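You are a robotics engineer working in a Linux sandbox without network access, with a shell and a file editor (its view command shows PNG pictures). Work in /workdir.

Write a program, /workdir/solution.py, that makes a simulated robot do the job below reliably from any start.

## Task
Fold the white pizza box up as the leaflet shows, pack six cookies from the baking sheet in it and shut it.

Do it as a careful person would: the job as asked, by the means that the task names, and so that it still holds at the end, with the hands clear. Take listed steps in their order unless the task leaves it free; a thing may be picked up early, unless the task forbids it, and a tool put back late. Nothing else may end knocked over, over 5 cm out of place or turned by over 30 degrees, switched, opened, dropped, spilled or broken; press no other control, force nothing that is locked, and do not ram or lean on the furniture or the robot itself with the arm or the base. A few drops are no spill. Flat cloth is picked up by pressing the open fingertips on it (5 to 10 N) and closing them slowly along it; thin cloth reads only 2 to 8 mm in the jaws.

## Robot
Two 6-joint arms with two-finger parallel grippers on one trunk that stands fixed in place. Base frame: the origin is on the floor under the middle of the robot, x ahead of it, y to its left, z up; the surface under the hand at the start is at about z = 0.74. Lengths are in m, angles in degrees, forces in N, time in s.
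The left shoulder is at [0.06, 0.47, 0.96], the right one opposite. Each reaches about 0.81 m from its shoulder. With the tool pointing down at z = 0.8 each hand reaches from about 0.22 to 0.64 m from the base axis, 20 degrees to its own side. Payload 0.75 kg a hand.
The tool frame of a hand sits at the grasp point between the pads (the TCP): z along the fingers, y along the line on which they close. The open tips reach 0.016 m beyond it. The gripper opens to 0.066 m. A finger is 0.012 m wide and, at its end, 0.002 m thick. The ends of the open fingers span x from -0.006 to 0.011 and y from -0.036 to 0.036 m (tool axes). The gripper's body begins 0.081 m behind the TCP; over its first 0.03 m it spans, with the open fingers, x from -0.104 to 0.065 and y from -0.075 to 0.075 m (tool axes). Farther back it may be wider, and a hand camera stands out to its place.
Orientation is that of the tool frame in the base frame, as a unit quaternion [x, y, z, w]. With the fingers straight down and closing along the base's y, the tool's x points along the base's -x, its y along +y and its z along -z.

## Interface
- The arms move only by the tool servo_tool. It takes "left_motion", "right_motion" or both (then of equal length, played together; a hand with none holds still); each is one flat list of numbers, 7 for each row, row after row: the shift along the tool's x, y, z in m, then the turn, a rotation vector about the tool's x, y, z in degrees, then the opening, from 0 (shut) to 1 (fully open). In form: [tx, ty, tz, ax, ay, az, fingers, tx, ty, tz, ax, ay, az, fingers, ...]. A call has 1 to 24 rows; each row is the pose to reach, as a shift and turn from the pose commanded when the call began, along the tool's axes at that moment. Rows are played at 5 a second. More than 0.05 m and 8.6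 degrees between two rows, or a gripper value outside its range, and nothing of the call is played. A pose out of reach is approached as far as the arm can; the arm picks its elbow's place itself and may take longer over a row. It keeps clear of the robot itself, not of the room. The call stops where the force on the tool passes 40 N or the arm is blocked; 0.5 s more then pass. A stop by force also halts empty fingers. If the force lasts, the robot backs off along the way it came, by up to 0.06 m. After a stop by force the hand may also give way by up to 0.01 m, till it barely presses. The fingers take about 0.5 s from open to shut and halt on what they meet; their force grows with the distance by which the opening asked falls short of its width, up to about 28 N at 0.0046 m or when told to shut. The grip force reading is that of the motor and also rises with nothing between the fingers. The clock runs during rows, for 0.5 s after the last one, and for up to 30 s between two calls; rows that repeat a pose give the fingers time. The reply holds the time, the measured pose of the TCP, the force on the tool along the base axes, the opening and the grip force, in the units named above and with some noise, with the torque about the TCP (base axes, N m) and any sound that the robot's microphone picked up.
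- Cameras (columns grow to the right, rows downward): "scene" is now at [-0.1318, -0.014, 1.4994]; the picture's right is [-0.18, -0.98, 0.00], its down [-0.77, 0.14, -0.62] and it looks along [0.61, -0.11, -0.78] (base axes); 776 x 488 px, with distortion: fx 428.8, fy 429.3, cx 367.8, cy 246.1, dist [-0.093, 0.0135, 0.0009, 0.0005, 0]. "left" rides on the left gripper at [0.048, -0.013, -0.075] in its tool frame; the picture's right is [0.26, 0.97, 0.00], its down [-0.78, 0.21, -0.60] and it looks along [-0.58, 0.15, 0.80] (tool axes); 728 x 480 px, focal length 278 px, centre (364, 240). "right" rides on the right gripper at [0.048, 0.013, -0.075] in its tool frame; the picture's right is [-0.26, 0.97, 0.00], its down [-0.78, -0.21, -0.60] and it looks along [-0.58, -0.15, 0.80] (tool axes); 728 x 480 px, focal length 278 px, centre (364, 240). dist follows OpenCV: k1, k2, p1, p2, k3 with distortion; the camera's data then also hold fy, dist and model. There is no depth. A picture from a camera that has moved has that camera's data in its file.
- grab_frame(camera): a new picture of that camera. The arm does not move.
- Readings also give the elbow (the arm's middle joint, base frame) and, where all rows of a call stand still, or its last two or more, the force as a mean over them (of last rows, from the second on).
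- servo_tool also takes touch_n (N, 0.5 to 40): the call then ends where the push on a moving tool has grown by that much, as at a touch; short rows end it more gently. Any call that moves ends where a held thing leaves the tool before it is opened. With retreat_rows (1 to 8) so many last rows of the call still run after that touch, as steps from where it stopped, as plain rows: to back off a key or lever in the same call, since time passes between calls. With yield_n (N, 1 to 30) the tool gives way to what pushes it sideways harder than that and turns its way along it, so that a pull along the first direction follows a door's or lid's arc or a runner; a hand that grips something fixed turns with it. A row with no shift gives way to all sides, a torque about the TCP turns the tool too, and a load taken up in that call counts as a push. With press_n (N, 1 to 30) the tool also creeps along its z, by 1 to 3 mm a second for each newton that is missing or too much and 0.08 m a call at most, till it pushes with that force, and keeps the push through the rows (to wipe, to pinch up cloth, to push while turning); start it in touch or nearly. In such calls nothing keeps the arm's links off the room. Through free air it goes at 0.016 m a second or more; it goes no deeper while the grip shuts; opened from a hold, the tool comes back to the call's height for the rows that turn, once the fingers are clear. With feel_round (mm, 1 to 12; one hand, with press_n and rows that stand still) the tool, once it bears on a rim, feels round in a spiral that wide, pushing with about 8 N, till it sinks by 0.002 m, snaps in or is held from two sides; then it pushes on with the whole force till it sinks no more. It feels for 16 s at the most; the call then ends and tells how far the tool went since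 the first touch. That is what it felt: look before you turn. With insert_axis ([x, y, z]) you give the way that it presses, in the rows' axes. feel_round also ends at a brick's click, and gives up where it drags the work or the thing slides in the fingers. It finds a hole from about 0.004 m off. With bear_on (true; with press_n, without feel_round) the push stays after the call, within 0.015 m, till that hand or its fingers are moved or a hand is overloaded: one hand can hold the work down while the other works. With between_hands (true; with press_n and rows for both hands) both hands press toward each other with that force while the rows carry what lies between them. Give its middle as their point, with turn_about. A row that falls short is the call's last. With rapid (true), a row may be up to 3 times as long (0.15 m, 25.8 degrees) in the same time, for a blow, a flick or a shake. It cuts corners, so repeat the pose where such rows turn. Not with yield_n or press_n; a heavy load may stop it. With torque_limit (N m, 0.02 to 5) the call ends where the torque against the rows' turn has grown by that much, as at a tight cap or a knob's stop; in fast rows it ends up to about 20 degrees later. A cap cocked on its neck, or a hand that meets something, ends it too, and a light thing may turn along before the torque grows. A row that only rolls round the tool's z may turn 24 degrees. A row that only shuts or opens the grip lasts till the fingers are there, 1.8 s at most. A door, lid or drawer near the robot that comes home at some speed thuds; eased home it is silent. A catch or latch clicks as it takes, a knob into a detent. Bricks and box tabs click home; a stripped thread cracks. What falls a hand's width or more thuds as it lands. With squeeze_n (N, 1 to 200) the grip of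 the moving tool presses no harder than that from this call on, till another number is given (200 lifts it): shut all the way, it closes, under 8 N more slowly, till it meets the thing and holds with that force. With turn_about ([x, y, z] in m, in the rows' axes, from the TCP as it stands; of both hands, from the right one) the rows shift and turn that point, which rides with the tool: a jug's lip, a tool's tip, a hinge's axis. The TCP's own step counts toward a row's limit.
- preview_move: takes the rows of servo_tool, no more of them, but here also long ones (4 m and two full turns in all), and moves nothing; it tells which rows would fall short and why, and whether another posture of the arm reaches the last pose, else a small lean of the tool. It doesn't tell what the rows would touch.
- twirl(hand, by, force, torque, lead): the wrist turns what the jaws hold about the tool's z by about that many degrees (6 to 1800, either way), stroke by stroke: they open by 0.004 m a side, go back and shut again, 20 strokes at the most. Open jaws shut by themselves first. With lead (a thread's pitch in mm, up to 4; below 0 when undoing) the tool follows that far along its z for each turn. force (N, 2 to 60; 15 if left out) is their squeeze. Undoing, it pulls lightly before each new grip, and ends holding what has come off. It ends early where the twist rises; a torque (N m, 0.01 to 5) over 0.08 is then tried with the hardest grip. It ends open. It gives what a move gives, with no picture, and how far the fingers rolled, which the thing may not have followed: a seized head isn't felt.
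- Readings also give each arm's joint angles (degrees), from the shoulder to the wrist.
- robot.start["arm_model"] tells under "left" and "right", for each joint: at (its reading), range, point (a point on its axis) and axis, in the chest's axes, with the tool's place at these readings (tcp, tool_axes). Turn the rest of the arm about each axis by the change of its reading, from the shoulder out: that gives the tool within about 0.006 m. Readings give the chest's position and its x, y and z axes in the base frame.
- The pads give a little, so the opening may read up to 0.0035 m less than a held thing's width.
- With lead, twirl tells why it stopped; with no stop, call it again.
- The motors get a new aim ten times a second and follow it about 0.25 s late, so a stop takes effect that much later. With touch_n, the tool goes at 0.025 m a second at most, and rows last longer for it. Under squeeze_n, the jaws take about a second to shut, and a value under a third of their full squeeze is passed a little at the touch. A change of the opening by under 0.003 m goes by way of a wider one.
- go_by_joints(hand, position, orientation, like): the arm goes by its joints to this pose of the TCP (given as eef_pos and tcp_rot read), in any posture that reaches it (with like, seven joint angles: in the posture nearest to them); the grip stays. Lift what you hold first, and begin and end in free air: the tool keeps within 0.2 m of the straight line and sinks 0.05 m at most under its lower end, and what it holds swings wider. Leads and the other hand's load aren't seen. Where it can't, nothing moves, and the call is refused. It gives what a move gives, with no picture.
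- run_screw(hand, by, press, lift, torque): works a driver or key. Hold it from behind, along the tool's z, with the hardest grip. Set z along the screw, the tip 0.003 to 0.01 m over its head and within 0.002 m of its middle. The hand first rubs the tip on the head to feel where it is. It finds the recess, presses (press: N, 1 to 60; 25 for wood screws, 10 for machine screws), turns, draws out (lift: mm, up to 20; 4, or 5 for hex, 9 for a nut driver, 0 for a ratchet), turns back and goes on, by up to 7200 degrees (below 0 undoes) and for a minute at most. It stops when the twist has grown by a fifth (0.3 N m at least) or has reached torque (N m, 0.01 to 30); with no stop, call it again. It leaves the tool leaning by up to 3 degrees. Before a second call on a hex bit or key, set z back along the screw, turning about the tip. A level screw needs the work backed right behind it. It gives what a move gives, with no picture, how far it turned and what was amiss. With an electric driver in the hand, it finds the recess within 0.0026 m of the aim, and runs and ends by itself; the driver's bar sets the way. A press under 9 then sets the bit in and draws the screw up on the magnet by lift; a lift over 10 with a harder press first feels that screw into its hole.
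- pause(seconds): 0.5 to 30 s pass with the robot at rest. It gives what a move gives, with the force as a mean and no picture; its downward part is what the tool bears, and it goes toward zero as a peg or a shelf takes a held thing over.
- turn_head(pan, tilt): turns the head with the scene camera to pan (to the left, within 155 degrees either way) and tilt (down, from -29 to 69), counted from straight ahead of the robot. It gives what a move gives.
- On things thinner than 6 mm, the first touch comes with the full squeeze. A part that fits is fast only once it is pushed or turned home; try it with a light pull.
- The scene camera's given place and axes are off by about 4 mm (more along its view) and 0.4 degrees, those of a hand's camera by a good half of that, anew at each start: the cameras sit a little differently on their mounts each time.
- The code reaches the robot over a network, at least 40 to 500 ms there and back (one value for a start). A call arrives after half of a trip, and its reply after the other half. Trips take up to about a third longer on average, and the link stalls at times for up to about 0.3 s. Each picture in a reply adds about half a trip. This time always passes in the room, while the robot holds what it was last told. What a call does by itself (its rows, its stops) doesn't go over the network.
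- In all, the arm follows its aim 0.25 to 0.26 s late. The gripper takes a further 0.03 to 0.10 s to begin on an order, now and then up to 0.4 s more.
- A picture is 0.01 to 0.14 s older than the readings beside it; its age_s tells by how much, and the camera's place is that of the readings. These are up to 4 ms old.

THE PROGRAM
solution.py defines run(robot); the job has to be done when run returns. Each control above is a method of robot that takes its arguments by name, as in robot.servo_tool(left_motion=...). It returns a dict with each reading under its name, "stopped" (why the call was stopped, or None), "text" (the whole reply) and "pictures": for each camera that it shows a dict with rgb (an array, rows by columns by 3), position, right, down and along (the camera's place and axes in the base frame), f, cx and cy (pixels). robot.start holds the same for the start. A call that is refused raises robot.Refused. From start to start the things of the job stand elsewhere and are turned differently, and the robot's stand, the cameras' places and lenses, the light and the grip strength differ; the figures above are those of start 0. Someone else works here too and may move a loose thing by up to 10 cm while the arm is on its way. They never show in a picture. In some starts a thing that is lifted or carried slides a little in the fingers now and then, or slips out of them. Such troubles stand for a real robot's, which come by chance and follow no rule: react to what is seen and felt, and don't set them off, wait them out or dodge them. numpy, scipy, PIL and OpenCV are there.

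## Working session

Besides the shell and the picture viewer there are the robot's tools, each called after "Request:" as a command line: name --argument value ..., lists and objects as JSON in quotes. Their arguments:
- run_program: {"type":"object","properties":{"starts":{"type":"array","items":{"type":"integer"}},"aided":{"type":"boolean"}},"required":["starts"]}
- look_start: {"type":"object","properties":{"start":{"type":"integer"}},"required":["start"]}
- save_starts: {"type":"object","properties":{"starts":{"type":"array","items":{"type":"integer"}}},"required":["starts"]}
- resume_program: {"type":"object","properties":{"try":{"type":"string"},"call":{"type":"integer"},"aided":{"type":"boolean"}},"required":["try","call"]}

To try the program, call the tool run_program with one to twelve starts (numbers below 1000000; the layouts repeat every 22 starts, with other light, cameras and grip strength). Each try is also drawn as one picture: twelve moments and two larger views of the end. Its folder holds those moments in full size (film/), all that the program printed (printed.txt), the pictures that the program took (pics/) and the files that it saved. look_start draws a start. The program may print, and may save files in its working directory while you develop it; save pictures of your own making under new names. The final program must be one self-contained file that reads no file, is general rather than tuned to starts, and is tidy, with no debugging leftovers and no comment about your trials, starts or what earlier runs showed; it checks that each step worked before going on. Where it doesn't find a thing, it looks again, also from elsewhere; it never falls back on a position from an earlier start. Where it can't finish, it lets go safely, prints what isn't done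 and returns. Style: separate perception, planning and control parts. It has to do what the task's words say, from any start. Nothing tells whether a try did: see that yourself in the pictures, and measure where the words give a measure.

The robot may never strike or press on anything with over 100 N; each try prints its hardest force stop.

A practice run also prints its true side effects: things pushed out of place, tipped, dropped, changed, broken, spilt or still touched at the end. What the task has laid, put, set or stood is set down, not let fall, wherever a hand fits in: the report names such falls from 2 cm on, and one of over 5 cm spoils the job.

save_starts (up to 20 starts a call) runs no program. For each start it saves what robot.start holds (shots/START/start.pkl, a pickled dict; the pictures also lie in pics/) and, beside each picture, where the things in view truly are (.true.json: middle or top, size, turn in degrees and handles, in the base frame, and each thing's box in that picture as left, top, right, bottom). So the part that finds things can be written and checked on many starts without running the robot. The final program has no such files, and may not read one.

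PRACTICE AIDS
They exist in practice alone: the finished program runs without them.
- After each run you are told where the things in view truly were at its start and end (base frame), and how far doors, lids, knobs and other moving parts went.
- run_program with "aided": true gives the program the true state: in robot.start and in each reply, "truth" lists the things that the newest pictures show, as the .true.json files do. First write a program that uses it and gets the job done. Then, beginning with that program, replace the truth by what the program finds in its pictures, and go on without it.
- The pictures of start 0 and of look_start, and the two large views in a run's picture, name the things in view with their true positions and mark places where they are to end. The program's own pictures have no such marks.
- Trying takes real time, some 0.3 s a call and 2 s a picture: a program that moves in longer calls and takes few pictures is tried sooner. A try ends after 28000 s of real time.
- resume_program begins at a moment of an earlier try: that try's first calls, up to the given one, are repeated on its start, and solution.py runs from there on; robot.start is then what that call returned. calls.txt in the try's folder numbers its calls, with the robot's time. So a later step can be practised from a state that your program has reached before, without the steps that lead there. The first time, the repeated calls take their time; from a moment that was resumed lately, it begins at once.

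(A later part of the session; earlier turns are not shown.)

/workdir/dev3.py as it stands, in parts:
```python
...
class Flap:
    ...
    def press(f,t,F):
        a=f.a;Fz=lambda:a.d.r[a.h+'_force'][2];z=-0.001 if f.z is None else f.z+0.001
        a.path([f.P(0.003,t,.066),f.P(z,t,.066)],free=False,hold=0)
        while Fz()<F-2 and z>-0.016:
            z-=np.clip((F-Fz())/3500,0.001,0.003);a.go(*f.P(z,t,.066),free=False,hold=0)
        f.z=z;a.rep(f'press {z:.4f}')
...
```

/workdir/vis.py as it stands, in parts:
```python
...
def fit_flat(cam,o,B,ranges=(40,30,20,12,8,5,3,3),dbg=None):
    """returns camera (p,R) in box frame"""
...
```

```bash
cd /workdir
cat > lib.py <<'E'
import numpy as np, json, pickle, glob, cv2, vis
from scipy.spatial.transform import Rotation as Rot
from scipy.optimize import least_squares
np.set_printoptions(precision=4,suppress=True,linewidth=200)
A=np.array;UP=A([0,0,1.]);TABLE=.74;OPEN=.066;TIP=A([.003,0,.016]);DOWN=np.diag([-1,1,-1.])
LOG=open('log.txt','a')
def log(*a): print(*a,file=LOG,flush=True)
def f1(v,n=1): return '['+' '.join(f'{x:.{n}f}' for x in v)+']'
def sin(a): return np.sin(np.radians(a))
def cos(a): return np.cos(np.radians(a))
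def unit(v): return A(v,float)/np.linalg.norm(v)
def rot(ax,d):
    if isinstance(ax,str): ax=np.eye(3)['xyz'.index(ax)]
    return cv2.Rodrigues(unit(ax)*np.radians(d))[0]
def turn(v): return cv2.Rodrigues(np.radians(A(v,float)))[0]
def rv(R): return Rot.from_matrix(R).as_rotvec(degrees=True)
def frame(z,y):
    z=unit(z);y=unit(y-z*(A(y)@z));return np.c_[np.cross(y,z),y,z]
class Unreachable(Exception): pass
class Link:
    def __init__(s,robot): s.robot=robot;s.r={};s.seen={};s.now={};s.n=0;s.note(robot.start)
    def note(s,r):
        s.r={**s.r,**r};s.now={}
        for t in r.get('truth',[]) or []:
            k=t['name'].replace('white pizza box','').strip();k=''.join(w[0] for w in k.split()) if 'pizza' in t['name'] else k
            s.seen[k or 'b']=s.now[k or 'b']=t
        return r
    def call(s,name,**k):
        s.n+=1;r=s.note(getattr(s.robot,name)(**k))
        if 'click' in r['text'] or 'thud' in r['text'] or 'sound' in r['text']: log('SOUND',[l for l in r['text'].split('\n') if 'click' in l or 'thud' in l or 'sound' in l])
        return r
    def pic(s,c,name=None):
        p=s.call('grab_frame',camera=c)['pictures'][c]
        if name is None: name=f'p{s.n:03d}{c[0]}'
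        cv2.imwrite(name+'.png',p['rgb'][...,::-1]);json.dump({'r':{k:v for k,v in s.r.items() if k not in('pictures','text','arm_model')},**{k:(v.tolist() if hasattr(v,'tolist') else v) for k,v in p.items() if k!='rgb'}},open(name+'.json','w'))
        return p
    def state(s):
        b=s.now.get('b');o=f"box{f1(A(b['centre'])*1e3,0)} {b['yaw']:.0f}"+(f" t{b['tilt']}" if b['tilt'] else '') if b else ''
        return o+''.join(f" {k}={t['now']:.0f}" for k,t in s.now.items() if k in PAN and abs(t['now'])>1.5)
class Kin:
    def __init__(s,start,h):
        m=start['arm_model'][h];k=[0,1,3,4,5,6]
        s.at=A(m['at'])[k];s.rng=A(m['range'])[k];s.pt=A(m['point'])[k]+start['chest position'];s.ax=A(m['axis'])[k]
        s.ax/=np.linalg.norm(s.ax,axis=1)[:,None];s.R=Rot.from_matrix(A(m['tool_axes']).T).as_matrix();s.p=A(m['tcp'])+start['chest position']+s.R@TIP
    def fk(s,q):
        R=np.eye(3);t=np.zeros(3);P=np.empty((6,3));X=np.empty((6,3));Q=Rot.from_rotvec(s.ax*np.radians(q-s.at)[:,None]).as_matrix()
        for i in range(6):
            P[i]=R@s.pt[i]+t;X[i]=R@s.ax[i];R=R@Q[i];t=P[i]-R@s.pt[i]
        p=R@s.p+t;return p,R@s.R,np.c_[np.cross(X,p-P),X].T,P
    def ik(s,p,R,q):
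        q=A(q,float)
        for _ in range(30):
            a,Q,J,_=s.fk(q);e=np.r_[p-a,Rot.from_matrix(R@Q.T).as_rotvec()]
            if np.abs(e).max()<2e-5: break
            dq=np.degrees(np.linalg.solve(J.T@J+1e-5*np.eye(6),J.T@e));q=np.clip(q+dq*min(1,25/np.abs(dq).max()),s.rng[:,0],s.rng[:,1])
        return q,np.abs(e).max()
    def solve(s,p,R,roll=None):
        w=p-R[:,2]*.216-s.pt[0];az=np.degrees(np.arctan2(w[1],w[0]));out=[]
        q=s.at.copy();w0=s.pt[4]-s.pt[0];q[0]+=(az-np.degrees(np.arctan2(w0[1],w0[0])))*s.ax[0][2]
        q[5]=0;Q=s.fk(q)[1];Q=Rot.align_vectors([R[:,2]],[Q[:,2]])[0].as_matrix()@Q;q[5]=np.clip(rv(Q.T@R)[2],-170,170)
        return s.ik(p,R,q)
class Arm:
    GIVE=A([.9,.2,.2,.8,.37,3.])
    def __init__(a,d,h):
        a.d=d;a.h=h;a.K=Kin(d.robot.start,h);a.x=np.zeros(12);a.loc=np.zeros(6);a.obs=[];a.s=np.zeros(6);a.g=min(OPEN,a.width());a.F=0;a.side=0;a.rebase();a.last=a.want()
    def width(a): return a.d.r[a.h+'_gripper_width']
    def force(a): return A(a.d.r[a.h+'_force'])
    def moment(a): return A(a.d.r[a.h+'_moment'])
    def pose(a):
        R=Rot.from_quat(a.d.r[a.h+'_tcp_rot']).as_matrix();return a.d.r[a.h+'_eef_pos']+R@TIP,R
    def read(a): return a.K.ik(*a.pose(),A(a.d.r[a.h+'_joint angles'])[[0,1,3,4,5,6]])[0]
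    def off(a): return a.x[:6]+a.loc
    def true(a): return a.K.fk(a.read()+a.off())[:2]
    def want(a): return a.K.fk(a.qd+a.off())[:2]
    def rebase(a): a.qd=a.read();a.cmd=a.command(a.qd,a.s)
    def command(a,q,s,F=0,arm=0):
        p,R,J,P=a.K.fk(q);X=J[3:].T;g=np.zeros(6)
        for pt,j,m in((P[2],2,.6),(P[4],4,1),(p-R[:,2]*.116,6,1.06)): g[:j]-=m*np.cross(X[:j],pt-P[:j])[:,2]
        e=A([0,1.04,.7,3.2,2.56,0])*g-s*(A([.1,.11,.23,.14,.22,.16])+A([0,.62,.18,0,0,0])*np.abs(g))
        f=F*UP if np.isscalar(F) else F
        return a.K.fk(q-e-a.GIVE*(J.T@np.r_[f,np.cross(R[:,1]*arm,f)]))[:2]
    def plan(a,wps,step,ang):
        """wps: (p,R[,opening[,press[,lever]]])"""
        p,R=a.want();v=A([a.g,a.F,a.side]);q=a.qd;s=a.s;seq=[]
        for w in wps:
            p1,R1=A(w[0],float),w[1];v1=A([v[i] if len(w)<=i+2 or w[i+2] is None else w[i+2] for i in range(3)])
            r=rv(R.T@R1);n=int(max(np.linalg.norm(p1-p)/step,np.linalg.norm(r)/ang))+1
            for i in range(1,n+1):
                qn,e=a.K.ik(p+(p1-p)*i/n,R@turn(r*i/n),q+a.off());qn=qn-a.off();g,F,arm=v1 if i==n else v+(v1-v)*i/n
                if e>2e-3: raise Unreachable(f'{a.h} {e:.3f} {f1(qn)} {f1(p1,3)}')
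                s=np.clip(s+(qn-q)/.15,-1,1);q=qn
                if F>3: s[1]=1
                seq.append((*a.command(q,s,F,arm),g,q,s,F,arm))
            p,R,v=p1,R1,v1
        return seq
    def path(a,wps,step=.03,ang=7,hold=1,free=None,**k):
        raw=a.plan(wps,step,ang);seq=[];p,R=a.cmd
        for x in raw:
            r=rv(R.T@x[1]);n=int(max(np.linalg.norm(x[0]-p)/.046,np.linalg.norm(r)/8.3))+1
            seq+=[(p+(x[0]-p)*i/n,R@turn(r*i/n),*x[2:]) for i in range(1,n+1)];p,R=x[:2]
        seq+=[seq[-1]]*hold
        while seq:
            part,seq=seq[:24],seq[24:];p0,R0=a.cmd;p0=p0-R0@TIP
            rows=[float(x) for p,R,g,*_ in part for x in(*(R0.T@(p-R@TIP-p0)),*rv(R0.T@R),min(1,max(0,g/OPEN)))]
            r=a.d.call('servo_tool',**{a.h+'_motion':rows},**k)
            a.cmd=part[-1][:2];a.g,a.qd,a.s,a.F,a.side=part[-1][2:];a.last=a.want()
            if 'short' in r['text']: log('SHORT',[l for l in r['text'].split('\n') if 'short' in l][0][:200])
            if r['stopped']:
                log('STOP',r['stopped'][:150]);a.cmd=a.pose();a.qd=a.read();a.F=0;return False
        if (a.F==0 if free is None else free): a.rebase()
        return True
    def go(a,*w,fix=0,**k):
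        ok=a.path([w],**k)
        for i in range(fix):
            if ok and np.linalg.norm(a.true()[0]-w[0])>.0012: ok=a.path([w],**k)
        return ok
    def route(a,p,R,g=None,z=.83):
        p0,R0=a.want();up=A([*p0[:2],max(p0[2],z)]);top=A([*p[:2],max(p[2],z)])
        q0,_=a.K.ik(up,R0,a.qd+a.off());q1,e=a.K.solve(top,R);n=int(np.abs(q1-q0).max()/25)+1;wps=[(up,R0)] if up[2]>p0[2]+.002 else []
        for u in np.arange(1,n+1)/n:
            c,Q=a.K.fk(q0+(q1-q0)*u)[:2];c[2]=max(c[2],up[2]+(top[2]-up[2])*u);wps.append((c,Q,g))
        return wps+[(p,R,g)]
    def travel(a,p,R,g=None,z=.83,**k): return a.path(a.route(p,R,g,z),step=.04,ang=8,**k)
    def rep(a,tag='',B=np.eye(3)):
        p,R=a.true();w,W=a.last
        log(a.d.n,tag,a.h[0],'e',f1(B.T@(p-w)*1e3),f1(B.T@rv(R@W.T)),'F',f1(B.T@a.force(),0),f"w {a.width()*1e3:.1f} {a.d.r[a.h+'_grip_force']:.0f}",a.d.state())
    def cam(a,q,c,x):
        t,T=a.K.fk(q)[:2];t1,T1=a.K.fk(q+x[:6])[:2];Rd=T1@T.T
        return t1+Rd@(c.p-t+T@x[6:9]*1e-3),Rd@c.R@turn(x[9:12])
    def calib(a,b):
        c=vis.Cam(a.d.pic(a.h));q=a.read();b.sync();o,B=b.o-[0,0,.0015],b.B
        c2=vis.Cam(c.c);c2.p,c2.R=a.cam(q,c,a.x)
        p,R,n,m=vis.fit_flat(c2,o,B,**({} if len(a.obs)<2 else dict(ranges=(12,8,5,3,3))))
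        if n<45 or m>0.35: log('calib bad',n,m);return
        a.obs.append((q,c.p,c.R,o+B@p,B@R))
        class C: pass
        def res(x,obs):
            out=[]
            for q,C.p,C.R,p,R in obs:
                pc,Rc=a.cam(q,C,x);v=C.R.T@(a.K.fk(q)[0]-C.p);out+=[*(p+R@v-pc-Rc@v)*1e3,*rv(R@Rc.T)*3]
            return out
        a.x=least_squares(lambda x:np.r_[res(x,a.obs),x[:6]/4,x[6:9]/1.5,x[9:]/.2],a.x).x
        log('calib',a.h,n,round(m,2),f1(a.x))
PAN={'rs':('b',(96.5,0),0,48.1),'ls':('b',(-96.5,0),180,48.1),
'rfe':('rs',(120.8,-98),-90,60.8),'lfe':('ls',(-120.8,-98),-90,60.8),'rbe':('rs',(120.8,98),90,57.6),'lbe':('ls',(-120.8,98),90,57.6),
'fw':('b',(0,-101.5),-90,48.2),'wt':('fw',(0,-149.7),-90,6.9),'iw':('wt',(0,-156.6),-90,47),
'bw':('b',(0,101.5),90,48.5),'l':('bw',(0,150),90,192.5),'rlw':('l',(92,260),0,40),'llw':('l',(-92,260),180,40),'lf':('l',(0,342.5),90,40.9)}
class Box:
    def __init__(b,d): b.d=d;b.ang={k:0. for k in PAN};b.sync()
    def sync(b):
        d=b.d;P=[];Q=[];W=[]
        for k,t in d.seen.items():
            if k in PAN and 'now' in t: b.ang[k]=t['now']
        if 'b' in d.now: P.append([0,0]);Q.append(d.now['b']['centre'][:2])
        o0,B0=getattr(b,'o',None),getattr(b,'B',None);b.o=np.zeros(3);b.B=np.eye(3)
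        for k,u in d.now.items():
            if k in PAN and k not in('rlw','llw'): P.append(b.hinge(k)[0][:2]);Q.append(u['pivot'][:2])
        t=d.seen['b'];yaw=t['yaw'] if 'b' in d.now or B0 is None else rv(B0)[2]
        if not P: b.o,b.B=o0,B0;return b
        P=A(P);Q=A(Q);f=lambda x:np.r_[((P@rot('z',x[2])[:2,:2].T+x[:2]-Q)*1e3).ravel(),(x[2]-yaw)*(1 if 'b' in d.now else .1)]
        x=least_squares(f,[*t['centre'][:2],yaw]).x;b.o=A([x[0],x[1],TABLE+.0015]);b.B=rot('z',x[2]);return b
    def panel(b,k,ang=None):
        if k=='b': return b.o,b.B
        o,H=b.hinge(k,ang);par,p,a,L=PAN[k];R=H@rot('y',-{**b.ang,**(ang or {})}[k])@rot('z',-a)
        return o-R@A([*p,0])*1e-3,R
    def hinge(b,k,ang=None):
        par,p,a,L=PAN[k];o,R=b.panel(par,ang);return o+R@A([*p,0])*1e-3,R@rot('z',a)
    def W(b,x,y,z): return b.o+b.B@A([x,y,z])*1e-3
def save(d,b,*arms):
    pickle.dump((d.seen,d.n,{k:v for k,v in b.__dict__.items() if k!='d'},[{k:v for k,v in a.__dict__.items() if k!='d'} for a in arms]),open(f'state{d.n}.pkl','wb'));log('saved',d.n)
def load(robot,run,n):
    seen,n,B,As=pickle.load(open(glob.glob(f'/workdir/runs/{run}*/state{n}.pkl')[0],'rb'))
    d=Link.__new__(Link);d.robot=robot;d.seen=seen;d.n=n;d.r={};d.note(robot.start);d.call('pause',seconds=0.5);out=[]
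    for C,x in[(Box,B)]+[(Arm,x) for x in As]: a=C.__new__(C);a.__dict__.update(x);a.d=d;out.append(a)
    return d,*out
E
cat > skills.py <<'E'
from lib import *
def peak_for(rest): return rest/.6+14
def best(a,fn,options):
    out=[]
    for o in options:
        c=0
        for p,R in fn(o):
            q,e=a.K.solve(p,R);c+=e*1e5+max(0,abs(q[5])-120)+max(0,q[4]-120)*5+abs(q[5])*.02
        out.append((c,o))
    return min(out,key=lambda x:x[0])[1]
class Flap:
    N=20
    def __init__(f,a,b,k,y=0,s=None,L=None,cap=42):
        f.a=a;f.b=b;f.k=k;f.L=(L or PAN[k][3])*1e-3;f.y=y;f.d=.016;f.z=0;f.s=s;f.t0=-2.2;f.cap=cap;f.o,f.H=b.hinge(k);f.ph=b.ang[k]
        def fn(s): f.s=s;return[f.P(0,.066,.03),f.P(30,.05)]
        f.s=s or best(a,fn,(1,-1))
        def ok(t):
            q,e=a.K.solve(*f.P(t,.05));return e<1e-4 and q[4]<123 and q[2]>30
        while f.cap>20 and not(ok(f.cap) and ok(f.cap/2)): f.cap-=2
    def sync(f): f.a.d.pic(f.a.h);f.o,f.H=f.b.sync().hinge(f.k);f.ph=f.b.ang[f.k]
    def P(f,t,w,z=0,dx=0):
        R=f.H@rot('y',-t)@frame([0,0,-1],[f.s,0,0]);return f.o+f.H@A([-f.d-dx,f.y,f.z+z+.0015+.002*max(0,sin(t))])+R[:,1]*f.s*(w/2+.001),R
    def W(f,t,w,g=None,N=None,dx=0,z=0): return(*f.P(t,w,z,dx),w if g is None else g,f.N if N is None else N,-f.s*(w/2+.002))
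    def pt(f,ph,r): return f.d+r*cos(ph)+.0015*sin(ph),-.0015+r*sin(ph)-.0015*cos(ph)
    def gap(f,ph,t):
        X,Z=f.pt(ph,np.linspace(0,f.L,193));s=-X*sin(t)+Z*cos(t);u=X*cos(t)+Z*sin(t)-np.maximum(0,s-.012)*.12
        return(u[s>=0].max() if(s>=0).any() else u[-1])-.002
    def roll(f,ph,s):
        X,Z=f.pt(ph,f.L);t=np.degrees(np.arctan2(Z,X)-np.arcsin(min(1,s/np.hypot(X,Z))))
        if ph>90+t: X,Z=f.pt(ph,f.L-s);t=np.degrees(np.arctan2(Z,X))
        return t
    def share(f):
        a=f.a;R=a.true()[1];F=a.force();M=a.moment()-np.cross(R@TIP,F);return .5+f.s*(M@np.cross(R[:,1],UP))/max(F[2],5)/.068
    def rep(f,tag): f.a.rep(tag,f.H)
    def settle(f):
        p,R=f.a.true();f.z=0;w=f.a.width();t=np.degrees(np.arcsin(R[2,1]*f.s));f.z=(p-R[:,1]*f.s*(w/2+.001))[2]-f.o[2]-.0015-.002*max(0,sin(t))
    def stage(f,rest,S=7):
        a=f.a;ph0=f.ph;flat=ph0<4;t=f.t0 if ph0<8 else -1.;f.d=0;X,Z=f.pt(ph0,f.L);s0=max(0,Z-X*sin(t))
        f.d=min(f.L+.002,.0655+max(0,s0-.012)*.12-X-(0 if flat else .001))
        a.go(*f.P(t,OPEN,.005),OPEN,fix=1);a.go(*f.W(t,OPEN),hold=2);f.rep(f'press {f.share():.2f}')
        if flat:
            for i in range(3):
                sh=f.share()
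                if .07<sh<.4: break
                t+=.5 if sh>=.4 else -.4;a.go(*f.W(t,OPEN),hold=1);f.rep(f'tilt {t:.1f} {f.share():.2f}')
            f.t0=t
        f.settle();t0=t;X,Z=f.pt(ph0,f.L);s0=0 if flat else max(0,Z*cos(t)-X*sin(t));s=min(s0,f.L/2)
        phs=np.arange(ph0,180,1.);ts=np.minimum(f.cap,[f.roll(p,s) for p in phs]);ts=np.clip(ts,t0,t0+(phs-ph0)*1.)
        top=min(peak_for(rest),176);capped=np.nonzero(ts>=f.cap)[0];n=int(np.argmax(phs-ts>=47)) if(phs-ts>=47).any() else len(phs)
        if len(capped) and capped[0]+2<n: top=min(top,phs[capped[0]])
        free=90+ts+np.degrees(np.arcsin(np.minimum(1,(f.d*cos(ts)+.001)/f.L)))
        top=min(top,phs[np.argmax(phs>=free-3)] if f.d<f.L and(phs>=free-3).any() else 180)
        ts=ts[phs<=top];phs=phs[phs<=top];n=min(n,len(phs))
        log('stage',f.k,f'ph0 {ph0:.0f} d {f.d*1e3:.1f} z {f.z*1e3:.1f} cap {f.cap} top {top:.0f} stuck to {phs[max(n-1,0)]:.0f}')
        dx=.002 if n>3 else 0;w=OPEN
        if n>3:
            w=f.gap(ph0,max(t0,0));a.go(*f.W(t0,w-.001,0,dx=dx),squeeze_n=S,hold=1);f.rep('sq');dw=np.clip(a.width()-w,-.005,.003)
            idx=[i for i in([1,2,4,7] if flat else[3,6])+list(range(11,n-2,6))+[n-1] if i<n]
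            a.path([f.W(ts[i],f.gap(phs[i],ts[i])+dw,0,dx=dx) for i in idx],hold=0);t=ts[n-1];w=f.gap(phs[n-1],t);f.rep(f'roll t{t:.0f} w{w*1e3:.1f}')
        back=[]
        if n<len(phs):
            wps=[];w0=min(OPEN,a.width())
            for i in list(range(n+5,len(phs)-3,7))+[len(phs)-1]:
                t=ts[i];w=float(np.clip(f.gap(phs[i],t),0,w0));wps.append(f.W(t,w,dx=dx))
            a.path(wps,hold=2,squeeze_n=16);f.rep(f'close t{t:.0f} w{w*1e3:.1f}')
        w=a.width();m=int(max(t/7,(OPEN-w)/.006))+1;u=np.arange(1,m+1)/m;k=np.maximum(0,(u*m-1)/max(1,m-1))
        if n>=len(phs): a.path([f.W(t,w+.004,N=8,dx=dx),f.W(t,w+.004,N=0,dx=dx,z=.002),f.W(t*.7,OPEN,N=0,dx=dx,z=.004),f.W(0,OPEN,N=0,z=.008)])
        else: a.path([f.W(t*(1-kk),w+(OPEN-w)*min(1,uu*1.15),N=10,dx=dx) for uu,kk in zip(u,k)]+[f.W(0,OPEN,N=0,z=.008)])
        f.sync();f.rep('rest')
    def fold(f,rest,tol=3,most=7):
        f.a.travel(*f.P(0,OPEN,.02),OPEN);f.sync()
        for i in range(most):
            if f.ph>=rest-tol: break
            f.stage(rest)
        f.a.go(*f.P(0,OPEN,.07),hold=0)
def begin(robot):
    d=Link(robot);b=Box(d);a=Arm(d,'right');l=Arm(d,'left');a.calib(b)
    for x,y,yaw,t in[(20,-60,0,0),(-50,20,70,20),(40,60,-60,0)]:
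        a.travel(b.W(x,y,110),rot('z',yaw)@rot('x',t)@DOWN);a.calib(b)
    return d,b,a,l
E
cat > solution.py <<'E'
import sys; sys.path.insert(0,'/workdir')
from skills import *
def run(robot):
    d,b,a,l=begin(robot);save(d,b,a,l)
    Flap(a,b,'ls',y=-0.02).fold(88);save(d,b,a,l)
    Flap(a,b,'rs',y=0.02).fold(88);save(d,b,a,l)
E
python3 - <<'E'
from skills import *
s=pickle.load(open('shots/6/start.pkl','rb'));K=Kin(s,'right')
import time;t=time.time()
for yaw in range(0,360,60): q,e=K.solve(A([.4,-.2,.75]),rot('z',yaw)@rot('x',30)@DOWN);print(f1(q),e)
print(time.time()-t)
E
```

```text
[25.3 31.8 113.5 54.9 33.6 -21.3] 6.69869929012668e-07
[26.7 45.5 84.1 26.3 70.2 -46.8] 8.080823867937e-06
[37.1 54.9 64.3 3.5 90.5 -83.9] 1.5696142249610467e-05
[48.3 48.5 77.7 -19.9 77.8 -123.4] 5.592004552694645e-06
[52.6 34.5 107.5 -45.8 43.7 175.0] 0.4996677766565191
[40.7 26.5 125.6 72.3 -5.5 27.0] 3.628545378608905e-07
0.05725908279418945
```

Request:
run_program --starts '[6,19]' --aided true

```text
start 6: the program ran to its end; ended at 188 s after 123 calls; force stops 0; side effects: none; picture: runs/029_start6/film.png
truly, at the start (base frame, m): white pizza box middle [0.374, -0.221, 0.741], turned 175.0 degrees; cookie middle [0.397, 0.12, 0.753], turned -47.0 degrees; white pizza box inside top [0.374, -0.223, 0.743], turned 175.0 degrees; cookie middle [0.32, 0.142, 0.753], turned -97.0 degrees; cookie middle [0.343, 0.221, 0.753], turned 3.0 degrees; cookie middle [0.297, 0.064, 0.753], turned 163.0 degrees; cookie middle [0.373, 0.041, 0.753], turned -147.0 degrees; cookie middle [0.42, 0.198, 0.753], turned 53.0 degrees; baking sheet middle [0.358, 0.131, 0.742], turned -17.0 degrees; stand pillar middle [0.516, 0.252, 0.789], turned -90.0 degrees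; stand pillar middle [0.568, 0.252, 0.789], turned -90.0 degrees; pink ice cream ball middle [0.526, 0.34, 0.771], turned -20.0 degrees; wafer roll middle [0.616, 0.252, 0.783], turned -90.0 degrees; white pizza box inner wall middle [0.391, -0.042, 0.741], turned to 0.0 degrees (shut 90.0, open 0.0); white pizza box wall top middle [0.388, -0.068, 0.741], turned to -0.0 degrees (shut 90.0, open 0.0); white pizza box right front ear middle [0.266, -0.083, 0.741], turned to -0.0 degrees (shut 90.0, open 0.0)
truly, at the end (base frame, m): white pizza box middle [0.346, -0.228, 0.741], turned 175.0 degrees; cookie middle [0.397, 0.12, 0.753], turned -47.0 degrees; white pizza box inside top [0.346, -0.23, 0.743], turned 175.0 degrees; cookie middle [0.32, 0.142, 0.753], turned -97.0 degrees; cookie middle [0.343, 0.221, 0.753], turned 3.0 degrees; cookie middle [0.297, 0.064, 0.753], turned 163.0 degrees; cookie middle [0.373, 0.041, 0.753], turned -147.0 degrees; cookie middle [0.42, 0.198, 0.753], turned 53.0 degrees; white pizza box right side middle [0.226, -0.218, 0.742], turned to 0.2 degrees (shut 90.0, open 0.0); white pizza box right back ear middle [0.215, -0.343, 0.742], turned to 0.2 degrees (shut 90.0, open 0.0); white pizza box right front ear middle [0.237, -0.091, 0.742], turned to 0.3 degrees (shut 90.0, open 0.0); white pizza box back wall middle [0.335, -0.353, 0.742], turned to 0.0 degrees (shut 90.0, open 0.0); white pizza box front wall middle [0.357, -0.103, 0.742], turned to 0.3 degrees (shut 90.0, open 0.0); baking sheet middle [0.358, 0.131, 0.742], turned -17.0 degrees; stand pillar middle [0.516, 0.252, 0.789], turned -90.0 degrees; white pizza box wall top middle [0.359, -0.075, 0.742], turned to -0.0 degrees (shut 90.0, open 0.0)
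truly, parts that move: white pizza box inner wall turns from 90 (shut) to 0 (open) degrees: 0 at the start, 0 to 0 on the way, -0 at the end; white pizza box wall top turns from 90 (shut) to 0 (open) degrees: -0 at the start, -0 to -0 on the way, -0 at the end; white pizza box right front ear turns from 90 (shut) to 0 (open) degrees: -0 at the start, -0 to 0.3 on the way, 0.3 at the end; white pizza box front wall turns from 90 (shut) to 0 (open) degrees: -0 at the start, -0 to 0.4 on the way, 0.3 at the end; white pizza box right side turns from 90 (shut) to 0 (open) degrees: 0 at the start, 0 to 0.2 on the way, 0.2 at the end; white pizza box left side turns from 90 (shut) to 0 (open) degrees: 0 at the start, 0 to 135.9 on the way, 70.8 at the end; white pizza box left front ear turns from 90 (shut) to 0 (open) degrees: -0 at the start, -1.7 to 0.3 on the way, -1.2 at the end; white pizza box back wall turns from 90 (shut) to 0 (open) degrees: -0 at the start, -0 to 0.2 on the way, 0 at the end

start 19: the program ran to its end; ended at 240 s after 127 calls; force stops 1, the hardest at 40 N; side effects: none; picture: runs/029_start19/film.png
truly, at the start (base frame, m): white pizza box middle [0.448, -0.24, 0.741], turned -175.0 degrees; cookie middle [0.585, 0.194, 0.753], turned -17.0 degrees; white pizza box inside top [0.448, -0.242, 0.743], turned -175.0 degrees; cookie middle [0.51, 0.162, 0.753], turned 83.0 degrees; cookie middle [0.434, 0.13, 0.753], turned -177.0 degrees; cookie middle [0.541, 0.088, 0.753], turned 33.0 degrees; cookie middle [0.466, 0.056, 0.753], turned 133.0 degrees; cookie middle [0.616, 0.12, 0.753], turned -67.0 degrees; white pizza box front wall middle [0.437, -0.115, 0.741], turned to -0.0 degrees (shut 90.0, open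 0.0); white pizza box right front ear middle [0.316, -0.124, 0.741], turned to -0.0 degrees (shut 90.0, open 0.0); white pizza box wall top middle [0.434, -0.088, 0.741], turned to -0.0 degrees (shut 90.0, open 0.0); white pizza box inner wall middle [0.432, -0.061, 0.741], turned to 0.0 degrees (shut 90.0, open 0.0); white pizza box right side middle [0.328, -0.251, 0.741], turned to 0.0 degrees (shut 90.0, open 0.0); white pizza box left front ear middle [0.556, -0.103, 0.741], turned to -0.0 degrees (shut 90.0, open 0.0); baking sheet middle [0.525, 0.125, 0.742], turned 113.0 degrees; white pizza box left side middle [0.568, -0.229, 0.741], turned to 0.0 degrees (shut 90.0, open 0.0)
truly, at the end (base frame, m): white pizza box middle [0.351, -0.255, 0.741], turned -174.0 degrees; cookie middle [0.585, 0.194, 0.753], turned -17.0 degrees; white pizza box inside top [0.351, -0.257, 0.743], turned -174.0 degrees; cookie middle [0.51, 0.162, 0.753], turned 83.0 degrees; cookie middle [0.434, 0.13, 0.753], turned -177.0 degrees; cookie middle [0.541, 0.088, 0.753], turned 33.0 degrees; cookie middle [0.466, 0.056, 0.753], turned 133.0 degrees; cookie middle [0.616, 0.12, 0.753], turned -67.0 degrees; white pizza box right side middle [0.231, -0.268, 0.742], turned to 0.1 degrees (shut 90.0, open 0.0); white pizza box right back ear middle [0.244, -0.392, 0.742], turned to 0.4 degrees (shut 90.0, open 0.0); white pizza box right front ear middle [0.218, -0.141, 0.742], turned to 0.1 degrees (shut 90.0, open 0.0); white pizza box back wall middle [0.364, -0.38, 0.742], turned to 0.1 degrees (shut 90.0, open 0.0); white pizza box front wall middle [0.338, -0.13, 0.742], turned to 0.4 degrees (shut 90.0, open 0.0); white pizza box wall top middle [0.335, -0.103, 0.742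], turned to -0.1 degrees (shut 90.0, open 0.0); white pizza box left side middle [0.454, -0.244, 0.765], turned to 72.9 degrees (shut 90.0, open 0.0); white pizza box inner wall middle [0.332, -0.076, 0.742], turned to -0.0 degrees (shut 90.0, open 0.0)
truly, parts that move: white pizza box front wall turns from 90 (shut) to 0 (open) degrees: -0 at the start, -0 to 0.4 on the way, 0.4 at the end; white pizza box right front ear turns from 90 (shut) to 0 (open) degrees: -0 at the start, -0 to 0.1 on the way, 0.1 at the end; white pizza box wall top turns from 90 (shut) to 0 (open) degrees: -0 at the start, -0.1 to -0 on the way, -0.1 at the end; white pizza box inner wall turns from 90 (shut) to 0 (open) degrees: 0 at the start, 0 to 0 on the way, -0 at the end; white pizza box right side turns from 90 (shut) to 0 (open) degrees: 0 at the start, 0 to 0.1 on the way, 0.1 at the end; white pizza box left front ear turns from 90 (shut) to 0 (open) degrees: -0 at the start, -3.5 to 0.4 on the way, -0.8 at the end; white pizza box left side turns from 90 (shut) to 0 (open) degrees: 0 at the start, 0 to 137.5 on the way, 72.9 at the end; white pizza box back wall turns from 90 (shut) to 0 (open) degrees: -0 at the start, -0 to 0.1 on the way, 0.1 at the end
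```

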